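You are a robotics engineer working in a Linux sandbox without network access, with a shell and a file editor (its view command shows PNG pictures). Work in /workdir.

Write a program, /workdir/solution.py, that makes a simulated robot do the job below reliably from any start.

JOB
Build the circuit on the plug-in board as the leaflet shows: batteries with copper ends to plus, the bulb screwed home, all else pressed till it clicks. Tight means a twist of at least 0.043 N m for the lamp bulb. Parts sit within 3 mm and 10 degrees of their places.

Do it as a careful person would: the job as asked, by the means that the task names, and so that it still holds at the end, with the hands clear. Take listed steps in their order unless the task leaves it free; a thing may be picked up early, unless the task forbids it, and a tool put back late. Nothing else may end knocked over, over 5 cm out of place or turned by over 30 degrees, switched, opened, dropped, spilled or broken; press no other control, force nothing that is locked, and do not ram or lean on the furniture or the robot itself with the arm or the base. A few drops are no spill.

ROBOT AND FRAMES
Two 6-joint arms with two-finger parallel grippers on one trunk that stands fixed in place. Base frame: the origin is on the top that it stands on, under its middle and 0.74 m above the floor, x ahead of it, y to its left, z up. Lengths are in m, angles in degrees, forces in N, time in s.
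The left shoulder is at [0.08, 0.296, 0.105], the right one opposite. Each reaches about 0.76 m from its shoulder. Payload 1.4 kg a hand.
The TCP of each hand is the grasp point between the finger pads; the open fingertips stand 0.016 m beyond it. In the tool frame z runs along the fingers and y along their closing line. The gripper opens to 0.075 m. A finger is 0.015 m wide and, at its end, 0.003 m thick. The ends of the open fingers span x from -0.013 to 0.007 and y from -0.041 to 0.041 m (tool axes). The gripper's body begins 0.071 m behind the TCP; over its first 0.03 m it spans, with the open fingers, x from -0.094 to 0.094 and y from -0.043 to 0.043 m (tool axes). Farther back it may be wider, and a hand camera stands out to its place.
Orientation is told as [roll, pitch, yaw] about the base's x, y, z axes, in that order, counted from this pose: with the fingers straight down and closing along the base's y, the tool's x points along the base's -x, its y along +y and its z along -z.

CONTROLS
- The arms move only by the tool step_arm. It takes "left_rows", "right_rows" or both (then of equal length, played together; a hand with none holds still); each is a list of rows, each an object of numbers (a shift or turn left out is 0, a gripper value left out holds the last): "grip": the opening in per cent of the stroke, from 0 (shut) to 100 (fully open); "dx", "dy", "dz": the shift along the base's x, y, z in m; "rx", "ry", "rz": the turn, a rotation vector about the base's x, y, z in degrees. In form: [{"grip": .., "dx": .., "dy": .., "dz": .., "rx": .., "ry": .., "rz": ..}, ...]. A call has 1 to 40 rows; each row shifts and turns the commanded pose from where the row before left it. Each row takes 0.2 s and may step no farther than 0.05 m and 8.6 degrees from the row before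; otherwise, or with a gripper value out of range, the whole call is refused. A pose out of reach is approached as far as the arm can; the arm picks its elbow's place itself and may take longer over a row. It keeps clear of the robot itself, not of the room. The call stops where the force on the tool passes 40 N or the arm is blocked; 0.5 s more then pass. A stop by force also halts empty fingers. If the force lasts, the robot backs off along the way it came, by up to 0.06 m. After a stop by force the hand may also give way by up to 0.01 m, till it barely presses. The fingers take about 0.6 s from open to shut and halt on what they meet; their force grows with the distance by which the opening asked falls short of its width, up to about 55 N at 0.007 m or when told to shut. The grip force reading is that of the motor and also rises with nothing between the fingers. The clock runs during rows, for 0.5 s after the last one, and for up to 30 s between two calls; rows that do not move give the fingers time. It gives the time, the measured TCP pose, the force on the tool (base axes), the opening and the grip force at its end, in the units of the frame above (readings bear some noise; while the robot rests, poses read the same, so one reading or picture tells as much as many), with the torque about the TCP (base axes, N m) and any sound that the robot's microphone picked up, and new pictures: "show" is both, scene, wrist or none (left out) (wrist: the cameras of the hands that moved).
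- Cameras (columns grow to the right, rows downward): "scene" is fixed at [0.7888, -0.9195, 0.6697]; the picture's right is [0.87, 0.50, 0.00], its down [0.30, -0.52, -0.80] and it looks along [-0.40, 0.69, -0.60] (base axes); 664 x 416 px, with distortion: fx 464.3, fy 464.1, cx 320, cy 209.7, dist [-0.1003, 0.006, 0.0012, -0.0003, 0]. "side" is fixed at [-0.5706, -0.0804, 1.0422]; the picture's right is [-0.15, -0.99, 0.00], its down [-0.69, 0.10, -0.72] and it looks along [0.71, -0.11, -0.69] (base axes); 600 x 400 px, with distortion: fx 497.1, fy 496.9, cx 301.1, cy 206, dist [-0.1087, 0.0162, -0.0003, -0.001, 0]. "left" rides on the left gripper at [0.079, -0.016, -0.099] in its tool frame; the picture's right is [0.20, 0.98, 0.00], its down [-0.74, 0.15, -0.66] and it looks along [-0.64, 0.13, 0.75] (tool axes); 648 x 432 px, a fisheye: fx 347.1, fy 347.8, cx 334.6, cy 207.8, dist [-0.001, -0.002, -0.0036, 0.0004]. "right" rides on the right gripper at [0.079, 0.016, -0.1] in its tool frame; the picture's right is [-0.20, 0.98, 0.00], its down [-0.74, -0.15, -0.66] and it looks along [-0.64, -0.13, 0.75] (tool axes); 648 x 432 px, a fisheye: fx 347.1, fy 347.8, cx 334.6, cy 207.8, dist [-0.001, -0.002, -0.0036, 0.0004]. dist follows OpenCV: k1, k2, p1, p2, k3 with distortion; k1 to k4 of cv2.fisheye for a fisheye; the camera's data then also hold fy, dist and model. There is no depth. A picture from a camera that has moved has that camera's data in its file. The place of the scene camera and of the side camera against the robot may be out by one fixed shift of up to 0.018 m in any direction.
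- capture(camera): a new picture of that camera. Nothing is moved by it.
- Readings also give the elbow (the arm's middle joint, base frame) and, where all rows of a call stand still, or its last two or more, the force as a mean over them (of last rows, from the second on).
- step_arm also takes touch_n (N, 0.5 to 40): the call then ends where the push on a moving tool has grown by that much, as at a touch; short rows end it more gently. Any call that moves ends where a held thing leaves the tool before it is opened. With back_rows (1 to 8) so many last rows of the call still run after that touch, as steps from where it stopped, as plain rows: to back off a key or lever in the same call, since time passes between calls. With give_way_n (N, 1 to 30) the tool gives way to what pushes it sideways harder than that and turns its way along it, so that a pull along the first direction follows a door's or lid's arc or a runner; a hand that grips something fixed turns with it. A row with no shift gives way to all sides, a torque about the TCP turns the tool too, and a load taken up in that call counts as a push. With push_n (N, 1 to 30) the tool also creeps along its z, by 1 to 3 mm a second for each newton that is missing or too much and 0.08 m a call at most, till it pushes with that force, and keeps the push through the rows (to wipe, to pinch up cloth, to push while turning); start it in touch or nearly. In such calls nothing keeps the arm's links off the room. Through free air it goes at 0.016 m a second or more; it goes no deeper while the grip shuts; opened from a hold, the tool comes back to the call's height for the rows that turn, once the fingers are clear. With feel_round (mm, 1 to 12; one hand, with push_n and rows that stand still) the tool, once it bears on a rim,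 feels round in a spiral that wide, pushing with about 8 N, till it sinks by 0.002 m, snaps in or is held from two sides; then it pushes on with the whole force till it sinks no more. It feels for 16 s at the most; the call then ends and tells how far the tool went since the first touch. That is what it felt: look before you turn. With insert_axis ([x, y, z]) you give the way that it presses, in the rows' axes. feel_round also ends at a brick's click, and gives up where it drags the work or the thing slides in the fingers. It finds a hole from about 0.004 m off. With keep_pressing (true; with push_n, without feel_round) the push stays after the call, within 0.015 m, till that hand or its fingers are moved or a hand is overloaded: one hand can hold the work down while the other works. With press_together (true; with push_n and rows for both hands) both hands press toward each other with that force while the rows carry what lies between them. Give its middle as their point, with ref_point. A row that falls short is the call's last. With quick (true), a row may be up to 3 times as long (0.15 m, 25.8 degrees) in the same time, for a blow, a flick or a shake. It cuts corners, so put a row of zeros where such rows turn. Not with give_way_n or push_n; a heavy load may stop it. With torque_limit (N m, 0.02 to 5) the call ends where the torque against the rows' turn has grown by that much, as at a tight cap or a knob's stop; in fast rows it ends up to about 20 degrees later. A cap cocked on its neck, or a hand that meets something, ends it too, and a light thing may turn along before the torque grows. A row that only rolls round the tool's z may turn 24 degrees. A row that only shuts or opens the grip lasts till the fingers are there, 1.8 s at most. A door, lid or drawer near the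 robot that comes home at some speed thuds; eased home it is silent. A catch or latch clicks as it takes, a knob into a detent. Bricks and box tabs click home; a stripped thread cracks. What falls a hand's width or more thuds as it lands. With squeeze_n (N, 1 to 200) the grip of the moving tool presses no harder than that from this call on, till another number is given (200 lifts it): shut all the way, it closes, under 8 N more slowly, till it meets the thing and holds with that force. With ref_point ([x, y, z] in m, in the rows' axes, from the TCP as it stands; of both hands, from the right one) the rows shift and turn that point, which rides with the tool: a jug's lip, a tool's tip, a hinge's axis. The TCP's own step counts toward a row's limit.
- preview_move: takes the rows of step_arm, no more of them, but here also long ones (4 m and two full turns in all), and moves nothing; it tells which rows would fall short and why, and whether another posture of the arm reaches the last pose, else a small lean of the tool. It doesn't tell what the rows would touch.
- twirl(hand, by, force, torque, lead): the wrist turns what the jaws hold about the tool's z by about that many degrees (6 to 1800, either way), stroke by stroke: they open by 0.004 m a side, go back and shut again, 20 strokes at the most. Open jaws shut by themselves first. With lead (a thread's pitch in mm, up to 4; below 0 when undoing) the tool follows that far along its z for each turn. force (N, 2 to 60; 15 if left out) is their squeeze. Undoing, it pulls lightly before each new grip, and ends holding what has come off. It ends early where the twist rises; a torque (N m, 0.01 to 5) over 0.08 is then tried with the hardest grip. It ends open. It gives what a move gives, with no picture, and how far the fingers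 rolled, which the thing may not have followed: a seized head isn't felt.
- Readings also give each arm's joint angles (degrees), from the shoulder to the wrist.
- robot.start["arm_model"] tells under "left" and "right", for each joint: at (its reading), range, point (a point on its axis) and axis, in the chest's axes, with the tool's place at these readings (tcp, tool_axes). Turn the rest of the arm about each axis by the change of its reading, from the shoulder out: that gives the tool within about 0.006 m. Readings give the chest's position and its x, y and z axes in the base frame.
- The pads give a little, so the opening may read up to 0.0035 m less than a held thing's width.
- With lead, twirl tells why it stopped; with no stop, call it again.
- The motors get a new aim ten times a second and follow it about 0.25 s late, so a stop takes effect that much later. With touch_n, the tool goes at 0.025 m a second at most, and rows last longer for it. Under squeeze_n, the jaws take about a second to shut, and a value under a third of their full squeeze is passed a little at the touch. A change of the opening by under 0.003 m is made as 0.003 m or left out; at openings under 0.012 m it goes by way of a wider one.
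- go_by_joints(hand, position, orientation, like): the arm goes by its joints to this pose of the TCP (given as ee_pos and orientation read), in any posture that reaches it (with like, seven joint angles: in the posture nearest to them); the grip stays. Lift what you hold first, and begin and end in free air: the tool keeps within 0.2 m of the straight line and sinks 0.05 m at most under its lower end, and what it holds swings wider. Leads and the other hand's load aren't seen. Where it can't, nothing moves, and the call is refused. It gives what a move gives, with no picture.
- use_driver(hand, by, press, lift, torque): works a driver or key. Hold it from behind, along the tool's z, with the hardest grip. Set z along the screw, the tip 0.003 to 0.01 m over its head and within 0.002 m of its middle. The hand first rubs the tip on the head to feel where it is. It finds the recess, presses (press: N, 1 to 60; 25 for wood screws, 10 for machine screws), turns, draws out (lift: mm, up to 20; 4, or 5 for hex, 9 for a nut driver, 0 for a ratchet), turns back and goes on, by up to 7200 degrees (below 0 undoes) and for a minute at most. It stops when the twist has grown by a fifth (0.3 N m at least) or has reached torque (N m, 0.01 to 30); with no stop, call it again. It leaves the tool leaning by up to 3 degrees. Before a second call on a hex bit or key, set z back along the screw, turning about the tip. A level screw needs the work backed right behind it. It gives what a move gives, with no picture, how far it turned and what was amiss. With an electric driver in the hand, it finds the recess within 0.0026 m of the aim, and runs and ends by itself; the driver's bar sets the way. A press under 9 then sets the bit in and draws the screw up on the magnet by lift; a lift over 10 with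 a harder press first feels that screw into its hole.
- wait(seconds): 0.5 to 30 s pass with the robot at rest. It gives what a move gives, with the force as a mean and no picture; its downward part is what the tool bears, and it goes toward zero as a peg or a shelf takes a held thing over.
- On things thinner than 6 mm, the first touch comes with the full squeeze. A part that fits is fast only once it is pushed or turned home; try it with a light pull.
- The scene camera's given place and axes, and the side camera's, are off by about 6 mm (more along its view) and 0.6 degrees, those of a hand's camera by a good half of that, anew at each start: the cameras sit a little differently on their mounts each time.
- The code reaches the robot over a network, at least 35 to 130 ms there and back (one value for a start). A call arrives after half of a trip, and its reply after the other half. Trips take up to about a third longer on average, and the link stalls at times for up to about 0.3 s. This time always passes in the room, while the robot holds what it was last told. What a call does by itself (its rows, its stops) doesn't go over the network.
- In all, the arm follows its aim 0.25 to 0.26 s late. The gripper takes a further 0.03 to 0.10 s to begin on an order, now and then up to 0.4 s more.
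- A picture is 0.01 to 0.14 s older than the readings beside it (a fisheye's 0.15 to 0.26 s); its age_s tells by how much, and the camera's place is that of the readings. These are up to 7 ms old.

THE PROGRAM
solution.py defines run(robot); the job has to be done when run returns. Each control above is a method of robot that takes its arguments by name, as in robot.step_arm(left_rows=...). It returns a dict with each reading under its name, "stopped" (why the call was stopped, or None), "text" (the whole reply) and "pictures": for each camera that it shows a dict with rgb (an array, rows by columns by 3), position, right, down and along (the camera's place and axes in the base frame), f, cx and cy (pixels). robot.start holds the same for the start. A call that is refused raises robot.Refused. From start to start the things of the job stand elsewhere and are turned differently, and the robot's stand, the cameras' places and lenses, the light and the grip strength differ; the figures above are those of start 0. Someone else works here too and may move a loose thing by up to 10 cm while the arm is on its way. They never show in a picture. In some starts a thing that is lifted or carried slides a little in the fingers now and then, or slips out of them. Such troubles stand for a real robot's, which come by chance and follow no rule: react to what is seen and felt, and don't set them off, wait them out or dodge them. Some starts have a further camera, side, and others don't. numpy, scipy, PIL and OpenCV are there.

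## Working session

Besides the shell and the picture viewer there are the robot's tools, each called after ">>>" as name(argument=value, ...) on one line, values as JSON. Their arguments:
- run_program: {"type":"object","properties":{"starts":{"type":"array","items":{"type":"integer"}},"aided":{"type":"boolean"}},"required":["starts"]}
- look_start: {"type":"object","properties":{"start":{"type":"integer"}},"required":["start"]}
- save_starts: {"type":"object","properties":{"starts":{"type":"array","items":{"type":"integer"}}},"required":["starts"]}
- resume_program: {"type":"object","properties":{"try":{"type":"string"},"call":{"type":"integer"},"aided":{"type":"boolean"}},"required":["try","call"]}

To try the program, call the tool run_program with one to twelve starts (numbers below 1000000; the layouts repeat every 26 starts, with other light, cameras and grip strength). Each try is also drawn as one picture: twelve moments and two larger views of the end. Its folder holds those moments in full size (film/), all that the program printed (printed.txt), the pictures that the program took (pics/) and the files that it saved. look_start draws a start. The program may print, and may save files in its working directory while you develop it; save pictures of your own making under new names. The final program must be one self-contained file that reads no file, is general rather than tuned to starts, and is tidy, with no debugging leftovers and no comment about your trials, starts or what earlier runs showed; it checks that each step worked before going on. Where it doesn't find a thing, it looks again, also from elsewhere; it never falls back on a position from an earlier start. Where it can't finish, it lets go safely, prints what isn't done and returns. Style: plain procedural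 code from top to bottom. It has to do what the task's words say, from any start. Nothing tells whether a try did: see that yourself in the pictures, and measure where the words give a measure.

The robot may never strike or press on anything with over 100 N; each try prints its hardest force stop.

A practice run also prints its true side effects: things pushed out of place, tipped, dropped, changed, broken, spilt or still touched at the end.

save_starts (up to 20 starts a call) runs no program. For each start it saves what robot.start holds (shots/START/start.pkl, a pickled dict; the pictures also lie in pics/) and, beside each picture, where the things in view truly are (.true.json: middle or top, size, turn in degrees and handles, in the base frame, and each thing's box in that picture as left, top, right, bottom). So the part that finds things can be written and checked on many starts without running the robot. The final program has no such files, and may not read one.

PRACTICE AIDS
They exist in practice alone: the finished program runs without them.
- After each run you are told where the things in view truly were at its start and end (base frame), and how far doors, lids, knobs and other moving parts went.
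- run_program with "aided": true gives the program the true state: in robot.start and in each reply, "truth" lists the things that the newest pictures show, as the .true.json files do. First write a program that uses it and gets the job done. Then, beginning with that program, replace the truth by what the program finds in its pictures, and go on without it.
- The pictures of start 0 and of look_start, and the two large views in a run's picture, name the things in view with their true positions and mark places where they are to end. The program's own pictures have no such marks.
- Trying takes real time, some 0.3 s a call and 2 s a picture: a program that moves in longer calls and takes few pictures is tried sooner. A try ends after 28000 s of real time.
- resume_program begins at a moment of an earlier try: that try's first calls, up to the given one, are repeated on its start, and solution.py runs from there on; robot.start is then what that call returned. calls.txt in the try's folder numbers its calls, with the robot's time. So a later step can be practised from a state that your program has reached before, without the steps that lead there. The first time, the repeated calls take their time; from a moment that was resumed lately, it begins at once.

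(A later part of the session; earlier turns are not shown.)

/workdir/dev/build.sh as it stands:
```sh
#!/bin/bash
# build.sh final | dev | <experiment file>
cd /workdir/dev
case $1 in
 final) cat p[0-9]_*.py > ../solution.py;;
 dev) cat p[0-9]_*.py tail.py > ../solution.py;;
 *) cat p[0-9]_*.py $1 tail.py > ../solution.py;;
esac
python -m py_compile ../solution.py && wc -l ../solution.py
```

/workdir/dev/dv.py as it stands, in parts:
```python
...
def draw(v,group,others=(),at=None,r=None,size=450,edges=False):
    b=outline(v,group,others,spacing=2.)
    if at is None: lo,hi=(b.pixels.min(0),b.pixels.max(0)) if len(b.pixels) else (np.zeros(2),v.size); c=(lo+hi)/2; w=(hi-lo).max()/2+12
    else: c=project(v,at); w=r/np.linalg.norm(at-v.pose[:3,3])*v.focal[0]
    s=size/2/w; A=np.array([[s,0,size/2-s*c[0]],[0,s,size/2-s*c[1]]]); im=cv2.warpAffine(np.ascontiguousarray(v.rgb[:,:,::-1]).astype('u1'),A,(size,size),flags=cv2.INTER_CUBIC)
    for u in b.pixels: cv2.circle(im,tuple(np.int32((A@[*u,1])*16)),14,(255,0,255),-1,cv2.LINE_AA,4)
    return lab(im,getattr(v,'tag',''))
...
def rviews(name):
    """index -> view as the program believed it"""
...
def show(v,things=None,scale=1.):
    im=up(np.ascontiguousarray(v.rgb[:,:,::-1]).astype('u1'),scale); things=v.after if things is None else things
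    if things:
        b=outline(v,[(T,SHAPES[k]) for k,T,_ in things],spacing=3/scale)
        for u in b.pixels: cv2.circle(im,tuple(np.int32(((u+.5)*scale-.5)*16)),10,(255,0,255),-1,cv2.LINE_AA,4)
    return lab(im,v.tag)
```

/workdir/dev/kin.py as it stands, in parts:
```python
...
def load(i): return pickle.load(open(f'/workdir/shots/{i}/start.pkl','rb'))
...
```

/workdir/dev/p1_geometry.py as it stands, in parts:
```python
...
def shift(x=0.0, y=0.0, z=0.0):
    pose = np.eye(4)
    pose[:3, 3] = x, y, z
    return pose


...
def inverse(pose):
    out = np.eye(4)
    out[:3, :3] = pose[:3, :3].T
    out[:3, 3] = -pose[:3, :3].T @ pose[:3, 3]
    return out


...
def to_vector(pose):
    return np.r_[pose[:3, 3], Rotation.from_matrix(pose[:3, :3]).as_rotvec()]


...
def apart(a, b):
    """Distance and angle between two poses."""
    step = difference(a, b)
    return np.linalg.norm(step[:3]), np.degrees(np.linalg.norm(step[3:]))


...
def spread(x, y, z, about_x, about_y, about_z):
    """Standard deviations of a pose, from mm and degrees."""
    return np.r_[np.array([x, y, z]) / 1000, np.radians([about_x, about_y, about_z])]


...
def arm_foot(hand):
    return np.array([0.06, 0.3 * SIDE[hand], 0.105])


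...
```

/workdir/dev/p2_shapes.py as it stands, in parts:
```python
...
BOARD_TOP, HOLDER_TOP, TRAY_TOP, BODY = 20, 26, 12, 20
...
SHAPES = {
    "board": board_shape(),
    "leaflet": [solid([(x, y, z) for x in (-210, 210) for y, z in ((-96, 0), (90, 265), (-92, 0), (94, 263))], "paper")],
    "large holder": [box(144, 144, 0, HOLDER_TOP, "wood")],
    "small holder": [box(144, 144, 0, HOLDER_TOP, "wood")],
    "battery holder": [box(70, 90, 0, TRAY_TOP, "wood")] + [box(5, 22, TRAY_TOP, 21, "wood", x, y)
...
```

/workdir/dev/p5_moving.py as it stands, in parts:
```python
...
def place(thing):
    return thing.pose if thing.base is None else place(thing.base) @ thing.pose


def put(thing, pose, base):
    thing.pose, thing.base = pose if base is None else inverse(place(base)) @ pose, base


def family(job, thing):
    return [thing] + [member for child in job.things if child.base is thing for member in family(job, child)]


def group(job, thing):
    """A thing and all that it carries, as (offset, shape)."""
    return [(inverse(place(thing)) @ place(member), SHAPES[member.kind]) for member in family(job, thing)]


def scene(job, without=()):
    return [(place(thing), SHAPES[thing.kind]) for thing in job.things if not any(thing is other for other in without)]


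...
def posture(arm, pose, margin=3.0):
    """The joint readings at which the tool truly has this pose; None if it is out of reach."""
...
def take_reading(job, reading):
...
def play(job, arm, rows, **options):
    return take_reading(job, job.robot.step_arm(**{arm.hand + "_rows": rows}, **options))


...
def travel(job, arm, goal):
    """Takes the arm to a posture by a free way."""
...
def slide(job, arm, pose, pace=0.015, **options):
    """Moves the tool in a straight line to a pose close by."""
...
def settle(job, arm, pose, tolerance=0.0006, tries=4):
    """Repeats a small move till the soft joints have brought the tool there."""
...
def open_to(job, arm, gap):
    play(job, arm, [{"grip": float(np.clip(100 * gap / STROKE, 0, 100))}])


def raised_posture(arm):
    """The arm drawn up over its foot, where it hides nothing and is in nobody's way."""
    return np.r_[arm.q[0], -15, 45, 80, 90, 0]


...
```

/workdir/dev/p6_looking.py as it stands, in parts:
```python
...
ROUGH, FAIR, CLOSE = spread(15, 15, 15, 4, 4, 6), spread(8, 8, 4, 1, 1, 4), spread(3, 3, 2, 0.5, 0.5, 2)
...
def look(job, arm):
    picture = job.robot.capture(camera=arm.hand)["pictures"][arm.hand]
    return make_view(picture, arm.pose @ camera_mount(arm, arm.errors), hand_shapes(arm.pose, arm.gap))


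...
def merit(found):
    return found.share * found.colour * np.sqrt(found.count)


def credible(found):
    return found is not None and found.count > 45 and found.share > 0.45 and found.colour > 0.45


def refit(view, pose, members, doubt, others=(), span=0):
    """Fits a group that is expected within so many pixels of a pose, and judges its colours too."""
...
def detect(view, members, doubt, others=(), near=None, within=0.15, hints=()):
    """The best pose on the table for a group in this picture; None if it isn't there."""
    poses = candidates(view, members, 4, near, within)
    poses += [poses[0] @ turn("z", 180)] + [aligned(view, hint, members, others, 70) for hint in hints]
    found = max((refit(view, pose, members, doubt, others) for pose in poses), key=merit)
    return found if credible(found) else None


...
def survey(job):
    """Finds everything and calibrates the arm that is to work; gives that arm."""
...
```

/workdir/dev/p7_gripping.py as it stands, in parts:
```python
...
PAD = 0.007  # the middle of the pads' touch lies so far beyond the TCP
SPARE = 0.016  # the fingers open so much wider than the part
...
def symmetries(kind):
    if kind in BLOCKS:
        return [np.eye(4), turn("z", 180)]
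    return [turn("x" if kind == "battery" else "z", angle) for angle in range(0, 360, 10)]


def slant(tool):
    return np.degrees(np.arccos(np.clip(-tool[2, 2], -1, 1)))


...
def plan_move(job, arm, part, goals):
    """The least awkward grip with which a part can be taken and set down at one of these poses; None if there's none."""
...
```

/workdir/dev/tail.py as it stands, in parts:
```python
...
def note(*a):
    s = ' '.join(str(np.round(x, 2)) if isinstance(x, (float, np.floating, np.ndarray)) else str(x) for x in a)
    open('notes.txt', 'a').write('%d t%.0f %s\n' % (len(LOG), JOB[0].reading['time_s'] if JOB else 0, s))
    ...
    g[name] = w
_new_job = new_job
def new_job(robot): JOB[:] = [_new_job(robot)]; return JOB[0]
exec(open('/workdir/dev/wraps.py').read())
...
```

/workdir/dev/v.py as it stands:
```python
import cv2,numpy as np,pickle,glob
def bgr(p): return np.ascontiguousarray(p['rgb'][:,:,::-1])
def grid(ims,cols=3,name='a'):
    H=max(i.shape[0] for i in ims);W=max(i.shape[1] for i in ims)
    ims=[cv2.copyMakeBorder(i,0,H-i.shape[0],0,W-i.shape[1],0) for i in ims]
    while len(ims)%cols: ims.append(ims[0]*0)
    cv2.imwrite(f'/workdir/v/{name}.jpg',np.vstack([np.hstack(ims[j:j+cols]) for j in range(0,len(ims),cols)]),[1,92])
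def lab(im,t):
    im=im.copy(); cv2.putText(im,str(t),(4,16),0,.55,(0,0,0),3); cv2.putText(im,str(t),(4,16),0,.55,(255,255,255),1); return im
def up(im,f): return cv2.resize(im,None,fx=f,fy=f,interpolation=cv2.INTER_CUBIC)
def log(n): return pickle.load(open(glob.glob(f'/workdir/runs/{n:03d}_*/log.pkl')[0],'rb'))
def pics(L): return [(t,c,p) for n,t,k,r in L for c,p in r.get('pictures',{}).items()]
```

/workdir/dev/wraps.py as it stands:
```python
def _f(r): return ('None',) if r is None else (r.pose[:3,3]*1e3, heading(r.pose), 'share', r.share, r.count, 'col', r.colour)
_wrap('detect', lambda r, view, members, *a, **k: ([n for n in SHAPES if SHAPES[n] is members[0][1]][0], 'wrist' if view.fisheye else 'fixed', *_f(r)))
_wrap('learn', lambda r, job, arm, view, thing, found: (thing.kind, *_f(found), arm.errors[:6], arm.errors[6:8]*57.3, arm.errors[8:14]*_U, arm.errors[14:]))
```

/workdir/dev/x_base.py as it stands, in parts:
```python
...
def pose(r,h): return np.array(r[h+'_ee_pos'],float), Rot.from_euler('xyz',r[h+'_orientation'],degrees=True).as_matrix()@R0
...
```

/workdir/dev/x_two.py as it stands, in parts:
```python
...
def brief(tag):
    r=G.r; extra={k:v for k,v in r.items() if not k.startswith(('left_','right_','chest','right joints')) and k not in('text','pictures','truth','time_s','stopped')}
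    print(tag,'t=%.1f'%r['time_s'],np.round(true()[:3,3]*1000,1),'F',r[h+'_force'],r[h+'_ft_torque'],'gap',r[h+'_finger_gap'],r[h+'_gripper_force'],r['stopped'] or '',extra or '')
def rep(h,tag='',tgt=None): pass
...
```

```bash
cd /workdir; cut -c1-230 runs/009_start0/notes.txt; echo; cut -c1-230 runs/009_start13/notes.txt
```

```text
4 t6 detect board fixed [ 371.58 -169.39    0.03] -58.44 share 0.49 285 col 0.65
4 t6 detect board fixed None
6 t11 detect board wrist [ 373.91 -188.78    1.52] -65.49 share 0.76 1285 col 0.61
6 t11 learn board [ 373.91 -188.78    1.52] -65.49 share 0.76 1285 col 0.61 [-0.    0.18  0.23  0.41  3.04 -0.04] [-0.4  -0.08] [-0.01  0.06 -0.07  0.01 -0.04 -0.03] [ 0.06  0.06 -0.02 -0.  ]
8 t16 learn board [ 383.3  -211.55    2.57] -64.6 share 0.45 919 col 0.61 [ 0.    0.58  1.12 -0.21  3.15 -5.19] [-0.05 -1.03] [ 0.45  0.34 -0.35 -0.11  0.1  -0.03] [ 0.2   0.33  0.12 -0.38]
12 t23 learn board [ 377.4  -210.35    1.27] -60.93 share 0.52 1251 col 0.74 [ 0.    0.67  1.56 -0.54  3.   -5.17] [-0.34 -1.31] [-1.46  0.29 -2.38 -0.07  0.24  0.18] [ 0.29  0.31 -0.18  1.15]
16 t30 learn board [ 375.54 -207.83   -0.34] -60.3 share 0.65 1415 col 0.73 [ 0.    0.55  1.86 -0.75  2.93 -5.13] [-0.47 -1.38] [-0.43  1.42 -3.25 -0.04  0.26  0.14] [0.66 0.2  0.02 2.88]
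18 t35 learn board [ 370.79 -208.52   -0.3 ] -60.29 share 0.76 1125 col 0.84 [ 0.    0.68  1.42 -0.52  2.97 -5.28] [-0.33 -1.56] [ 0.57  0.05 -2.75  0.13  0.34  0.14] [0.84 0.48 2.23 2.22]
20 t41 learn board [ 372.46 -207.52   -0.11] -60.18 share 0.74 1132 col 0.9 [ 0.    0.64  1.36 -0.48  2.98 -5.34] [-0.32 -1.59] [ 0.18 -0.12 -2.7   0.16  0.35  0.17] [1.03 0.55 2.77 1.95]
22 t44 learn board [ 373.57 -206.09    0.33] -60.06 share 0.76 1317 col 0.73 [ 0.    0.49  1.47 -0.5   3.   -5.31] [-0.27 -1.71] [ 0.17 -0.08 -2.87  0.2   0.31  0.15] [1.64 0.57 3.68 2.3 ]
24 t46 learn board [ 373.37 -208.53    0.41] -60.26 share 0.6 1180 col 0.66 [ 0.    0.42  1.5  -0.44  3.   -5.37] [-0.25 -1.73] [ 0.23 -0.35 -2.81  0.21  0.32  0.15] [1.85 0.41 4.09 2.66]
24 t46 detect board fixed [ 371.58 -169.39    0.03] -58.44 share 0.49 285 col 0.65
24 t46 detect board fixed None
24 t46 detect leaflet fixed None
24 t46 detect leaflet fixed [432.07 -92.33  -0.  ] 143.04 share 0.47 101 col 0.78
24 t46 detect leaflet wrist [655.99 -96.32   3.05] -42.55 share 0.65 127 col 0.89
24 t46 detect leaflet wrist None
24 t46 detect leaflet wrist None
24 t46 detect leaflet wrist [ 678.19 -107.64    1.77] -39.18 share 0.51 191 col 0.88
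24 t46 detect leaflet wrist None
24 t46 detect leaflet wrist None
24 t46 detect leaflet wrist None
24 t46 detect large holder fixed [ 548.16 -383.42    0.03] -47.06 share 0.82 169 col 0.88
24 t46 detect small holder fixed None
24 t46 detect battery holder fixed [ 635.57 -510.91    0.01] -63.71 share 0.72 60 col 0.94
24 t46 detect bulb holder fixed None
24 t46 detect small holder fixed [161.02 -62.8    0.01] -47.0 share 0.8 96 col 0.85
24 t46 detect bulb holder fixed None
24 t46 detect bulb holder wrist None
24 t46 detect bulb holder wrist None
24 t46 detect bulb holder wrist [240.13 113.57   2.26] -38.93 share 0.79 62 col 0.91
24 t46 things board [ 373. -208.    0.] -60.2 | leaflet [656. -96.   0.] -42.5 | large holder [ 548. -383.    0.] -47.1 | battery holder [ 636. -511.    0.] -63.7 | small holder [161. -63.   0.] -47.0 | bulb holder [240. 114.   0.

4 t6 detect board fixed [325.39 241.91  -0.01] -129.78 share 0.7 303 col 0.69
4 t6 detect board fixed [329.58 216.7   -0.02] -129.4 share 0.56 192 col 0.66
6 t10 detect board wrist [332.35 230.9   -3.68] -126.43 share 0.79 1249 col 0.6
6 t10 learn board [332.35 230.9   -3.68] -126.43 share 0.79 1249 col 0.6 [-0.   -0.22 -0.16  2.12 -0.08 -0.01] [-0.03 -0.12] [ 0.01  0.67 -0.81  0.03  0.01  0.  ] [-0.05 -0.04 -0.1   0.  ]
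8 t15 learn board [318.41 233.59  -2.61] -127.08 share 0.49 1094 col 0.69 [ 0.    1.51 -0.34  1.65 -0.36 -2.94] [ 0.36 -1.3 ] [ 0.51  0.1  -3.24  0.01 -0.12 -0.06] [-0.05 -0.04 -0.15 -0.04]
10 t17 learn board [324.78 231.67   2.72] -129.39 share 0.63 1168 col 0.74 [ 0.    0.83  0.56  1.13 -0.08 -3.48] [ 0.2  -0.96] [ 4.17  2.46 -5.37 -0.12 -0.12 -0.21] [0.08 0.73 3.27 0.6 ]
12 t22 learn board [320.58 237.46   0.46] -129.58 share 0.71 1022 col 0.8 [ 0.    0.61  0.84  0.95  0.05 -3.46] [ 0.29 -0.86] [ 3.55  3.8  -5.23 -0.08 -0.19 -0.26] [0.03 0.9  2.86 1.68]
14 t27 learn board [318.45 238.47   0.78] -129.97 share 0.68 1239 col 0.73 [ 0.    0.63  0.72  1.08  0.01 -3.34] [ 0.24 -0.94] [ 3.06  2.95 -5.48 -0.06 -0.12 -0.18] [0.56 0.62 4.55 2.35]
16 t32 learn board [316.65 239.32   0.43] -129.52 share 0.89 1116 col 0.78 [ 0.    0.62  0.7   1.14  0.07 -3.66] [ 0.23 -0.86] [ 4.59  2.82 -5.08 -0.07 -0.21 -0.31] [0.29 0.51 4.16 3.16]
18 t36 learn board [318.44 237.86   0.16] -129.88 share 0.54 1395 col 0.72 [ 0.    0.47  0.85  1.02  0.08 -3.72] [ 0.24 -0.87] [ 4.56  3.15 -5.36 -0.08 -0.22 -0.32] [0.61 0.58 3.94 3.3 ]
20 t41 learn board [317.87 237.6   -0.42] -130.09 share 0.95 841 col 0.99 [ 0.    0.54  0.81  0.98  0.05 -3.73] [ 0.26 -0.92] [ 4.49  3.39 -5.28 -0.04 -0.24 -0.34] [0.48 0.75 3.95 3.52]
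20 t41 detect board fixed [325.39 241.91  -0.01] -129.78 share 0.7 303 col 0.69
20 t41 detect board fixed [329.58 216.7   -0.02] -129.4 share 0.56 192 col 0.66
20 t41 detect leaflet fixed [552.47 108.76   0.01] -139.16 share 0.45 216 col 0.93
20 t41 detect leaflet fixed [551.58 106.79   0.01] -139.25 share 0.49 138 col 0.94
20 t41 detect leaflet wrist None
20 t41 detect leaflet wrist None
20 t41 detect leaflet wrist None
20 t41 detect leaflet wrist None
20 t41 detect leaflet wrist None
20 t41 detect leaflet wrist None
20 t41 detect leaflet wrist None
20 t41 detect large holder fixed [107.11  90.46   0.01] -127.27 share 0.75 84 col 0.74
20 t41 detect small holder fixed [425.22 479.12   0.  ] -127.97 share 0.88 139 col 0.81
20 t41 detect battery holder fixed None
20 t41 detect bulb holder fixed [554.11 574.82  -0.  ] -112.93 share 0.93 54 col 0.99
20 t41 detect battery holder fixed None
20 t41 detect battery holder wrist None
20 t41 detect battery holder wrist None
20 t41 detect battery holder wrist [ 91.95 -98.59   4.87] -148.69 share 0.71 52 col 0.8
20 t41 things board [318. 238.  -0.] -130.1 | leaflet [552. 109.   0.] -139.2 | large holder [107.  90.   0.] -127.3 | small holder [425. 479.   0.] -128.0 | bulb holder [554. 575.   0.] -112.9 | battery holder [ 92. -99.   0.] -1
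```

```bash
cd /workdir/dev; cat > t21.py <<'EOF'
from dv import *
V=rviews('009_start13'); print({k:v.tag for k,v in V.items()})
ims=[show(v,[t for t in v.after if t[0]=='board']) for k,v in V.items() if v.fisheye]
grid([ims[i] for i in (1,4,6,7)],2)
EOF
python t21.py
```

```text
{3: '3 fixed_views<survey<run<run<<module><_run', 4: '4 fixed_views<survey<run<run<<module><_run', 6: '6 views_from<find_board<survey<run<run<<mo', 8: '8 views_from<study_board<survey<run<run<<m', 10: '10 views_from<study_board<survey<run<run<<m', 12: '12 views_from<study_board<survey<run<run<<m', 14: '14 views_from<study_board<survey<run<run<<m', 16: '16 views_from<study_board<survey<run<run<<m', 18: '18 views_from<study_board<survey<run<run<<m', 20: '20 views_from<study_board<survey<run<run<<m'}
```

View /workdir/v/a.jpg

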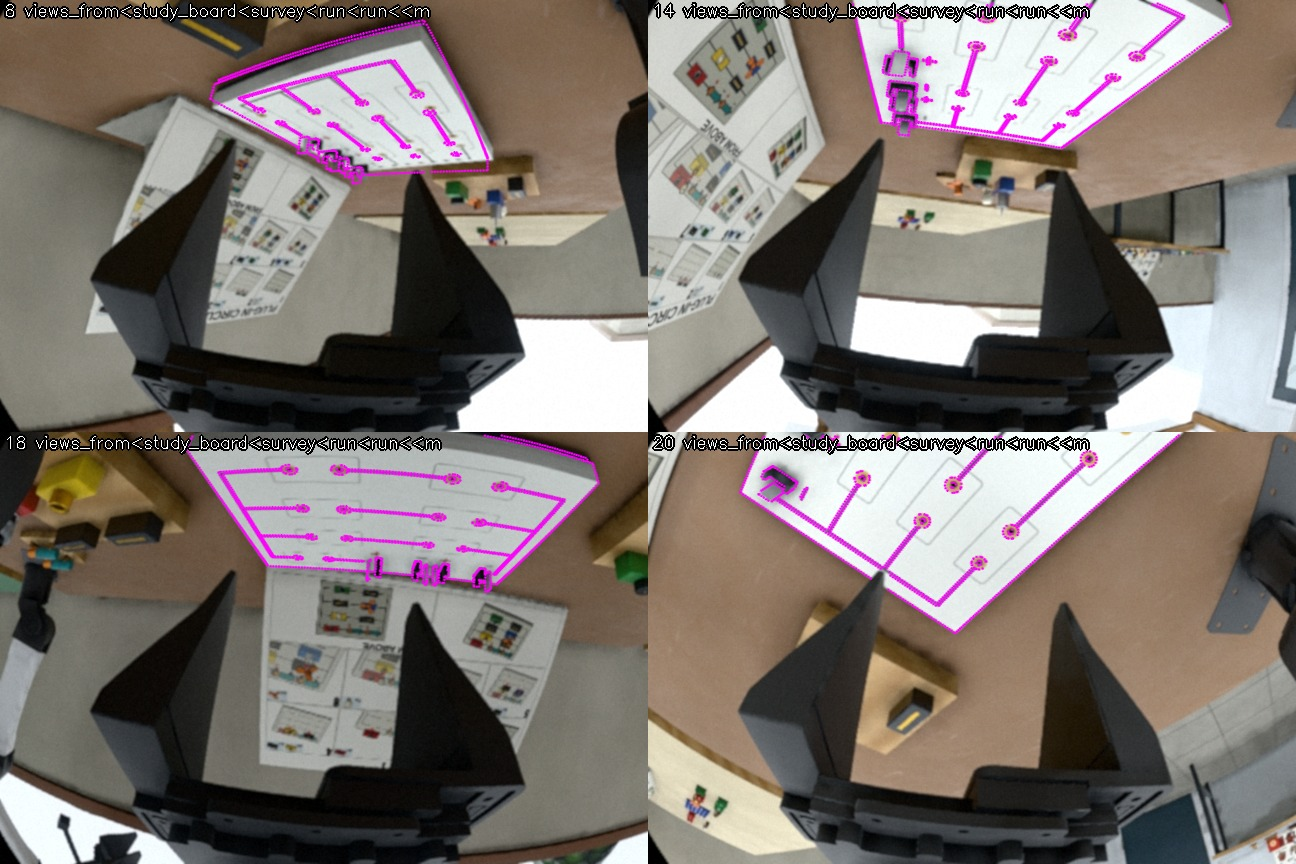

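```bash
cd /workdir/dev
python - <<'EOF'
s=open('tail.py').read()
s=s.replace("_new_job = new_job\n","""def checkpoint(job, name):
    d = dict(vars(job)); d.pop('robot'); d['reading'] = {k: v for k, v in d['reading'].items() if k != 'pictures'}
    _pk.dump(d, open('cp_%s.pkl' % name, 'wb')); note('checkpoint', name)
def restore(robot, path):
    job = SimpleNamespace(robot=robot, **_pk.load(open(glob_one(path), 'rb'))); JOB[:] = [job]
    if 'left_ee_pos' in robot.start: take_reading(job, robot.start)
    return job
def glob_one(p):
    import glob; return sorted(glob.glob('/workdir/runs/' + p))[-1]
_new_job = new_job
""")
open('tail.py','w').write(s)
EOF
cat > e6.py <<'EOF'


HOVER = 0.035


def see_again(job, arm, view, thing):
    others = scene(job, family(job, thing))
    found = refit(view, thing.pose, group(job, thing), FAIR, others, span=40)
    note('see_again', thing.kind, to_vector(inverse(thing.pose) @ found.pose) * _U, found.share, found.count, found.colour)
    if not (credible(found) and found.share > 0.6):
        other = detect(view, group(job, thing), FAIR, others, near=thing.pose[:3, 3])
        found = other if other and merit(other) > merit(found) else found
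    if credible(found):
        thing.pose = found.pose
    return credible(found)


def take(job, arm, part, plan):
    holder = part.base
    hover = lambda: place(part) @ plan.tool @ shift(z=-HOVER)
    travel(job, arm, posture(arm, shift(z=0.02) @ hover(), 0) if posture(arm, shift(z=0.02) @ hover(), 0) is not None else posture(arm, hover(), 0))
    open_to(job, arm, plan.width + SPARE)
    for _ in range(3):
        view = look(job, arm)
        see_again(job, arm, view, holder)
        f = refit(view, place(part), [(np.eye(4), SHAPES[part.kind])], CLOSE, scene(job, [part]))
        note('part', to_vector(inverse(place(part)) @ f.pose) * _U, f.share, f.count, f.colour, 'off', to_vector(inverse(hover()) @ arm.pose) * _U)
        if apart(arm.pose, hover())[0] < 0.003:
            break
        settle(job, arm, hover(), 0.001, 2)
    slide(job, arm, place(part) @ plan.tool, touch_n=12)
    settle(job, arm, place(part) @ plan.tool, 0.001, 2)
    note('at grip', to_vector(inverse(place(part) @ plan.tool) @ arm.pose) * _U)
    play(job, arm, [{"grip": 0}, {}], squeeze_n=200 if part.kind != 'bulb' else 12)
    note('gap', arm.gap * 1e3, job.reading[arm.hand + '_gripper_force'], to_vector(inverse(place(part) @ plan.tool) @ arm.pose) * _U)
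    put(part, place(part), arm)
    part.pose[1, 3] = 0
    slide(job, arm, shift(z=0.04) @ arm.pose, 0.01)
    note('lifted gap', arm.gap * 1e3)


def see_in_hand(job, arm, view, part):
    pad = arm.pose @ shift(z=PAD)
    f = refit(view, pad, [(inverse(pad) @ place(part), SHAPES[part.kind])], spread(4, 2, 4, 1.5, 10, 1.5), scene(job, [part]))
    note('in hand', to_vector(inverse(pad) @ f.pose) * _U, f.share, f.count, f.colour, 'sd', np.sqrt(np.diag(np.linalg.inv(f.information + np.eye(6)))) * _U)
    put(part, f.pose @ inverse(pad) @ place(part), arm)


def bring(job, arm, part, goal, height):
    hover = lambda: shift(z=height) @ job.board.pose @ goal @ inverse(part.pose)
    travel(job, arm, posture(arm, shift(z=0.02) @ hover(), 0))
    for _ in range(3):
        view = look(job, arm)
        see_again(job, arm, view, job.board)
        see_in_hand(job, arm, view, part)
        off = to_vector(inverse(job.board.pose @ goal) @ place(part)) * _U
        note('part off', off)
        if apart(arm.pose, hover())[0] < 0.0015:
            break
        settle(job, arm, hover(), 0.0007, 3)


def state(job, arm, part, goal, tag):
    note(tag, to_vector(inverse(job.board.pose @ goal) @ place(part)) * _U, 'F', np.array(job.reading[arm.hand + '_force']), 'gap', arm.gap * 1e3, '|', job.reading['text'].split('\n')[0][:200])


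def run(robot):
    job = restore(robot, '009_start0/cp_survey.pkl') if 0 else new_job(robot)
    arm = survey(job)
    open_to(job, arm, 0.04)
    checkpoint(job, 'survey')
    for kind, x, y in (('buzzer', 48, -69), ('link', 48, -23), ('lamp', 48, 23)):
        part = min((t for t in job.things if t.kind == kind and t.base is not job.board), key=lambda t: np.linalg.norm(place(t)[:3, 3] - arm_foot(arm.hand)))
        g = shift(x / 1000, y / 1000, BOARD_TOP / 1000)
        plan = plan_move(job, arm, part, [job.board.pose @ g @ s for s in symmetries(kind)])
        goal = inverse(job.board.pose) @ plan.goal
        note('plan', kind, slant(place(part) @ plan.tool), slant(plan.goal @ plan.tool), plan.width)
        take(job, arm, part, plan)
        bring(job, arm, part, goal, 0.017)
        checkpoint(job, kind)
        r = play(job, arm, [{}] * 5, push_n=20, feel_round=3, insert_axis=[0, 0, -1])
        open('reply.txt', 'a').write(r['text'] + '\n\n')
        state(job, arm, part, goal, 'pushed')
        view = look(job, arm); see_again(job, arm, view, job.board); see_in_hand(job, arm, view, part)
        state(job, arm, part, goal, 'seen')
        play(job, arm, [{}, {}]); state(job, arm, part, goal, 'rest')
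        put(part, place(part), job.board)
        open_to(job, arm, plan.width + SPARE); state(job, arm, part, goal, 'opened')
        slide(job, arm, arm.pose @ shift(z=-0.04))
        view = look(job, arm); see_again(job, arm, view, job.board)
        f = refit(view, place(part), [(np.eye(4), SHAPES[part.kind])], CLOSE, scene(job, [part]))
        note('seated', to_vector(inverse(job.board.pose @ goal) @ f.pose) * _U, f.share, f.count, f.colour)
    travel(job, arm, raised_posture(arm))
EOF
./build.sh e6.py
```

```text
1238 ../solution.py
```

>>> run_program(starts=[0])

```text
start 0: the program ran to its end; ended at 203 s after 105 calls; force stops 0; side effects: none; picture: runs/010_start0/film.png
truly, at the start (base frame, m): circuit board middle [0.374, -0.196, 0.02], turned -59.0 degrees; battery middle [0.623, -0.493, 0.023], turned -63.0 degrees; battery middle [0.663, -0.473, 0.023], turned -63.0 degrees; switch block middle [0.552, -0.417, 0.035], turned -45.0 degrees; link block middle [0.142, -0.126, 0.03], turned -47.0 degrees; lamp block middle [0.495, -0.36, 0.036], turned -45.0 degrees; motor block middle [0.127, -0.044, 0.048], turned -47.0 degrees; link block middle [0.552, -0.304, 0.03], turned -45.0 degrees; link block middle [0.609, -0.36, 0.03], turned -45.0 degrees; buzzer block middle [0.208, -0.064, 0.035], turned -47.0 degrees; lamp bulb middle [0.212, 0.105, 0.03], turned -38.0 degrees; toy propeller middle [0.249, 0.145, 0.023], turned -38.0 degrees; bulb holder middle [0.234, 0.133, 0.011], turned -38.0 degrees; leaflet middle [0.618, -0.042, 0.133], turned -37.0 degrees; small block holder middle [0.151, -0.07, 0.013], turned -47.0 degrees
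truly, at the end (base frame, m): circuit board middle [0.374, -0.196, 0.02], turned -59.0 degrees; battery middle [0.623, -0.493, 0.023], turned -63.0 degrees; battery middle [0.663, -0.473, 0.023], turned -63.0 degrees; switch block middle [0.552, -0.417, 0.035], turned -45.0 degrees; link block middle [0.36, -0.254, 0.033], turned 122.0 degrees; lamp block middle [0.394, -0.236, 0.033], turned -55.0 degrees; motor block middle [0.127, -0.044, 0.048], turned -47.0 degrees; link block middle [0.552, -0.304, 0.03], turned -45.0 degrees; link block middle [0.609, -0.36, 0.03], turned -45.0 degrees; buzzer block middle [0.34, -0.273, 0.032], turned 121.0 degrees; lamp bulb middle [0.212, 0.105, 0.03], turned -38.0 degrees; toy propeller middle [0.249, 0.145, 0.023], turned -38.0 degrees
calls 106 pics 32 real 339 cpu 20
```

```bash
cd /workdir/runs/010_start0; sed -n '/checkpoint survey/,$p' notes.txt | cut -c1-260; head -c 2500 reply.txt
```

```text
25 t54 checkpoint survey
25 t54 plan buzzer 0.0 0.05 0.02
28 t58 see_again small holder [ 1.45  4.42 -1.8   0.52  0.08 -0.42] 0.58 362 0.88
28 t58 detect small holder wrist [154.75 -74.71  -1.69] -48.68 share 0.58 363 col 0.88
28 t58 part [-1.    0.59 -1.6   0.16 -0.13 -1.76] 0.62 162 0.89 off [ -2.08   4.1  -21.92  -0.24  -0.39  -0.55]
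31 t61 see_again small holder [ 1.09  0.28 -0.01  0.18  0.18 -0.32] 0.61 355 0.86
31 t61 part [-2.42  0.84 -3.35  0.06 -0.14  0.41] 0.67 144 0.9 off [-1.14 -0.21  0.96 -0.17  0.61 -0.47]
33 t64 at grip [-0.05  0.11  0.74 -0.09  0.01  0.04]
34 t66 gap 21.2 54.7 [-0.13  0.04  0.74 -0.09  0.01  0.04]
35 t68 lifted gap 21.2
37 t73 see_again board [-0.73 -1.98  0.58  0.29  0.18 -0.21] 0.95 907 0.99
37 t73 in hand [-1.32 -0.45  1.19  0.01  0.34  0.11] 0.69 122 0.46 sd [0.28 0.3  0.38 0.93 0.54 0.89]
37 t73 part off [-0.83 -2.83 37.39  0.39  0.36  0.14]
41 t77 see_again board [-0.44 -0.28  0.31  0.06  0.04  0.  ] 0.95 984 0.97
41 t77 in hand [-0.22 -0.04  0.23 -0.32  0.03  0.02] 0.59 118 0.46 sd [0.41 0.33 0.5  1.16 0.53 0.97]
41 t77 part off [-0.65 -0.04 15.54 -0.23 -0.32 -0.2 ]
44 t79 see_again board [-1.21  0.29 -0.16 -0.03 -0.07  0.33] 0.94 982 0.99
44 t79 in hand [ 0.07  0.09 -0.09 -0.2   0.12 -0.14] 0.66 119 0.48 sd [0.41 0.3  0.5  1.09 0.51 0.89]
44 t79 part off [-0.93  0.12 17.76 -0.21 -0.13  0.12]
44 t79 checkpoint buzzer
45 t79    ! play<run<run<<module> {'the right tool went since the first touch': [0.0003, -0.0002, -0.0002]}
45 t98 pushed [-1.87  0.79 -0.71 -0.41 -1.03 -0.6 ] F [ 0.4 -0.7  9.8] gap 21.2 | time_s: 98.4
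46 t98 see_again board [ 1.56 -0.62 -0.82 -0.01 -0.14 -0.36] 0.96 1009 0.96
46 t98 in hand [-2.92 -1.12  3.08  1.18 -0.85 -0.09] 0.66 98 0.48 sd [1.16 0.3  1.24 1.45 0.65 1.85]
46 t98 seen [-3.88  1.27 -3.11  0.76 -0.32 -0.13] F [ 0.4 -0.7  9.8] gap 21.2 | time_s: 98.4
47 t100 rest [-3.88  1.27 -3.21  0.76 -0.32 -0.13] F [ 1.  -0.6 10.6] gap 21.2 | time_s: 99.9
48 t101 opened [-3.88  1.27 -3.21  0.76 -0.32 -0.13] F [ 0.4 -0.6  8.3] gap 38.2 | time_s: 100.9
50 t102 see_again board [ 0.27  0.08  0.77 -0.06  0.02  0.02] 0.88 1157 0.7
50 t102 seated [-3.31  1.06 -3.77  0.95 -0.03 -0.02] 0.69 154 0.57
50 t102 plan link 0.75 0.23 0.02
53 t109 see_again small holder [-4.24  0.64 -2.87  0.18  0.49  0.51] 0.78 182 0.94
53 t109 part [-0.69  0.09 -1.04 -0.06 -0.05  0.27] 0.84 122 0.88 off [  4.5   -0.58 -25.94  -0.46  -0.3    0.73]
56 t112 see_again small holder [-0.8   1.1  -1.45  1.06  0.09 -0.05] 0.75 185 0.95
56 t112 part [ 0.12 -0.05  0.25 -0.01  0.05  0.07] 0.86 140 0.89 off [ 0.73 -0.3  -1.54 -1.02  0.05 -0.1 ]
59 t116 at grip [ 0.09 -0.35 -3.9   0.55  0.09  0.06]
60 t118 gap 21.2 55.6 [ 0.62  3.55 -3.63 -0.42 -0.    0.22]
61 t119 lifted gap 21.2
64 t126 see_again board [ 0.04  0.78 -0.31  0.12  0.15  0.02] 0.83 963 0.81
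64 t126 in hand [ 2.8  -0.92 -3.37 -0.46 -3.03 -0.58] 0.81 155 0.49 sd [0.21 0.14 0.64 0.77 1.39 0.48]
64 t126 part off [ 0.69  1.08 39.97 -0.27  3.25  0.44]
68 t130 see_again board [-0.55 -0.56  0.19  0.02  0.06  0.02] 0.86 1071 0.74
68 t130 in hand [-2.26 -0.62  2.26  1.57  0.37 -0.15] 0.8 149 0.53 sd [0.47 0.11 0.63 0.57 1.32 0.4 ]
68 t130 part off [-1.28  0.7  12.69  1.53 -0.67 -0.05]
71 t132 see_again board [ 0.04  0.39 -0.03  0.03 -0.04  0.  ] 0.85 1056 0.8
71 t132 in hand [-0.02 -0.04  0.15  0.19  0.33  0.11] 0.8 149 0.53 sd [0.43 0.12 0.62 0.53 1.24 0.42]
71 t132 part off [ 0.02  0.44 16.79  0.02 -0.45 -0.23]
71 t132 checkpoint link
72 t132    ! play<run<run<<module> {'the right tool went since the first touch': [0.0002, -0.0003, 0.0001]}
72 t151 pushed [-0.21 -1.4   6.1  -0.65 -0.83  0.7 ] F [ 0.4 -0.7  9.9] gap 21.2 | time_s: 150.9
73 t151 see_again board [-0.78  0.19 -1.14 -0.08 -0.03  0.15] 0.85 1095 0.79
73 t151 in hand [-1.67 -0.13  0.8  -0.02  1.67  0.38] 0.79 145 0.54 sd [0.82 0.16 0.97 0.64 0.76 0.39]
73 t151 seen [-2.12 -0.95  6.31 -0.75 -2.54  0.24] F [ 0.4 -0.7  9.9] gap 21.2 | time_s: 150.9
74 t152 rest [-2.12 -0.95  6.21 -0.75 -2.54  0.24] F [-0.4 -0.4 10.6] gap 21.2 | time_s: 152.3
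75 t153 opened [-2.12 -0.95  6.21 -0.75 -2.54  0.24] F [-2.6  0.1  1.9] gap 38.0 | time_s: 153.4
77 t155 see_again board [ 1.1  -0.26  0.78 -0.01 -0.06 -0.15] 0.72 1213 0.63
77 t155 seated [ 0.   -1.97  5.81 -0.74 -2.51 -0.1 ] 0.09 190 0.15
77 t155 plan lamp 5.0 4.95 0.02
80 t158 see_again large holder [-5.1   1.68 -2.84 -0.15  0.27  0.52] 0.7 454 0.81
80 t158 part [-0.03 -0.1   0.18  0.03 -0.01 -0.32] 0.91 74 1.0 off [ -6.1   -2.48 -24.58  -0.63  -0.88   0.85]
83 t160 see_again large holder [-1.44  1.34 -0.04  0.06 -0.06  0.14] 0.63 487 0.78
83 t160 part [ 0.91 -0.58 -1.73 -0.13  0.01  0.27] 0.68 117 1.0 off [-1.82 -1.42  0.77  0.18  0.17 -0.13]
84 t163 at grip [ 0.7  -0.09  0.42  0.18  0.17 -0.13]
85 t164 gap 21.2 54.8 [ 0.63 -0.02  0.43  0.18  0.17 -0.13]
86 t166 lifted gap 21.2
88 t168 see_again board [-0.51  0.64 -0.07  0.04 -0.    0.17] 0.69 1090 0.61
88 t168 in hand [-2.7  -1.82  5.61  0.45  1.29  0.69] 0.82 76 0.94 sd [0.59 0.33 1.03 1.01 1.18 1.16]
88 t168 part off [ 3.53 -1.22 30.25 -0.73  1.99 -0.84]
92 t171 see_again board [-0.44  0.13 -0.29 -0.01 -0.03  0.12] 0.69 1163 0.61
92 t171 in hand [-1.61 -0.64  2.83 -1.1   2.87  0.36] 0.75 77 0.92 sd [0.51 0.38 0.71 1.04 1.23 1.12]
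92 t171 part off [ 1.08 -0.7  14.84  1.17  2.79 -0.22]
96 t174 see_again board [ 1.68 -0.77  0.2  -0.03  0.04 -0.22] 0.69 1160 0.6
96 t174 in hand [ 0.92 -0.03 -1.45 -0.04 -3.46  0.73] 0.7 74 0.91 sd [0.4  0.39 1.02 0.99 1.34 1.  ]
96 t174 part off [-0.95  0.9  18.41  0.34 -3.6  -0.38]
98 t177 checkpoint lamp
99 t177    ! play<run<run<<module> {'the right tool went since the first touch': [0.0005, 0.0002, -0.0002]}
99 t195 pushed [-0.48  1.86  3.13  0.46  0.76  1.32] F [-0.6 -0.1 10.6] gap 21.2 | time_s: 195.1
100 t195 see_again board [-0.62  0.1  -1.37 -0.12 -0.11  0.12] 0.68 1216 0.59
100 t195 in hand [ 0.24  0.27 -1.69  0.91 -3.48 -0.15] 0.69 72 0.93 sd [0.72 0.44 1.32 1.2  1.61 1.39]
100 t195 seen [ 0.97  1.65  6.46 -0.2  -2.64  1.32] F [-0.6 -0.1 10.6] gap 21.2 | time_s: 195.1
101 t197 rest [ 0.88  1.69  6.46 -0.19 -2.64  1.22] F [-1.9 -0.3 10.2] gap 21.2 | time_s: 196.7
102 t198 opened [ 0.88  1.69  6.46 -0.19 -2.64  1.22] F [-4.5 -0.6  3. ] gap 38.0 | time_s: 197.7
104 t199 see_again board [-0.27  0.46  1.29  0.15  0.06  0.1 ] 0.64 1252 0.59
104 t199 seated [ 0.05  1.71  6.51 -0.19 -2.66  1.33] 0.07 131 0.58
time_s: 98.4
left_ee_pos: [0.2865, 0.2515, 0.4789]
left_orientation: [-0.1, -69.9, -12.0]
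left_force: [-1.0, 0.4, 0.7]
left_mean force: [-0.13, -0.24, -0.21]
left_ft_torque: [-0.03, 0.02, 0.0]
left_finger_gap: 0.075
left_gripper_force: 0.0
left_joint angles: [12.0, -14.8, 0.0, 44.3, 80.6, 89.9, 0.0]
left_elbow: [0.0141, 0.3099, 0.3599]
right_ee_pos: [0.3452, -0.2728, 0.0438]
right_orientation: [2.0, 3.4, -65.9]
right_force: [0.4, -0.7, 9.8]
right_mean force: [-1.07, -1.16, 9.28]
right_ft_torque: [-0.17, 0.14, 0.02]
right_finger_gap: 0.0212
right_gripper_force: 54.8
right_joint angles: [-4.6, 9.8, 0.0, 113.4, 56.6, 86.1, 61.3]
right_elbow: [0.125, -0.305, 0.3651]
right joints allow a turn about the tool's z of: [50.0, -190.0]
the right tool went since the first touch: [0.0003, -0.0002, -0.0002]
chest position: [0.0001, -0.0001, 0.1049]
chest axes: [[1.0, 0.0, 0.0001], [0.0, 1.0, -0.0001], [-0.0001, 0.0001, 1.0]]

time_s: 150.9
left_ee_pos: [0.2866, 0.2515, 0.4789]
left_orientation: [-0.1, -69.8, -12.1]
left_force: [0.5, 0.2, 0.8]
left_mean force: [-0.14, -0.11, -0.15]
left_ft_torque: [-0.01, -0.01, 0.0]
left_finger_gap: 0.075
left_gripper_force: 0.0
left_joint angles: [12.0, -14.8, 0.0, 44.3, 80.6, 89.9, 0.0]
left_elbow: [0.0141, 0.3099, 0.3599]
right_ee_pos: [0.3871, -0.2492, 0.0535]
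right_orientation: [4.2, 6.4, -65.5]
right_force: [0.4, -0.7, 9.9]
right_mean force: [-1.4, -1.79, 9.37]
right_ft_torque: [-0.21, 0.07, -0.04]
right_finger_gap: 0.0212
right_gripper_force: 55.1
right_joint angles: [-1.8, 17.2, 0.0, 102.6, 59.2, 82.4, 64.0]
right_elbow: [0.1581, -0.3031, 0.3569]
right joints allow a turn about the tool's z of: [50.0, -190.0]
the right tool went since the first touch: [0.0002, -0.0003, 0.0001]
chest position: [0.0001, -0.0001, 0.1049]
chest axes: [[1.0, 0.0, 0.0001], [0.0, 1.0, -0.0001], [-0.0001, 0.0001, 1.0]]

time_s: 195.1
left_ee_pos: [0.2867, 0.2515, 0.4789]
left_orientation: [0.0, -69.8, -12.1]
left_force: [0.2, 0.5, -0.7]
left_mean force: [-0.04, -0.1, -0.09]
left_ft_torque: [0.0, 0.0, -0.02]
left_finger_gap: 0.075
left_gripper_force: 0.2
left_joint angles: [12.0, -14.8, 0.0, 44.3, 80.6, 89.9, 0.0]
left_elbow: [0.0141, 0.3099, 0.3599]
right_ee_pos: [0.4242, -0.2192, 0.0529]
right_orientation: [1.9, -1.6, -62.4]
right_force: [-0.6, -0.1, 10.6]
right_mean force: [-0.9, -1.69, 9.16]
right_ft_torque: [-0.03, 0.22, 0.01]
right_finger_gap: 0.0212
right_gripper_force: 55.0
right_joint angles: [6.6, 24.6, 0.0, 90.9, 62.2, 90.9, 69.0]
right_elbow:
```

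```bash
cd /workdir/dev; cat >> dv.py <<'EOF'
def crop(v,at,r=0.05,size=430,things=None,over=True):
    things=v.after if things is None else things
    return draw(v,[(T,SHAPES[k]) for k,T,_ in things] if over else [(shift(z=-5),SHAPES['link'])],at=at,r=r,size=size)
def where(v,kind,base='tool'): return [T for k,T,b in v.after if k==kind and b==base][0]
EOF
cat > t21.py <<'EOF'
from dv import *
V=rviews('010_start0')
ims=[]
for k,kind,base in ((44,'buzzer','tool'),(46,'buzzer','tool'),(71,'link','tool'),(73,'link','tool'),(77,'link','board'),(96,'lamp','tool'),(100,'lamp','tool'),(104,'lamp','board'),(50,'buzzer','board')):
    v=V[k]; T=[T for kk,T,b in v.after if kk==kind and b==base][0]
    ims.append(crop(v,T[:3,3]+(0,0,.008),.042))
grid(ims,3)
EOF
python t21.py
```

```text
(no output)
```

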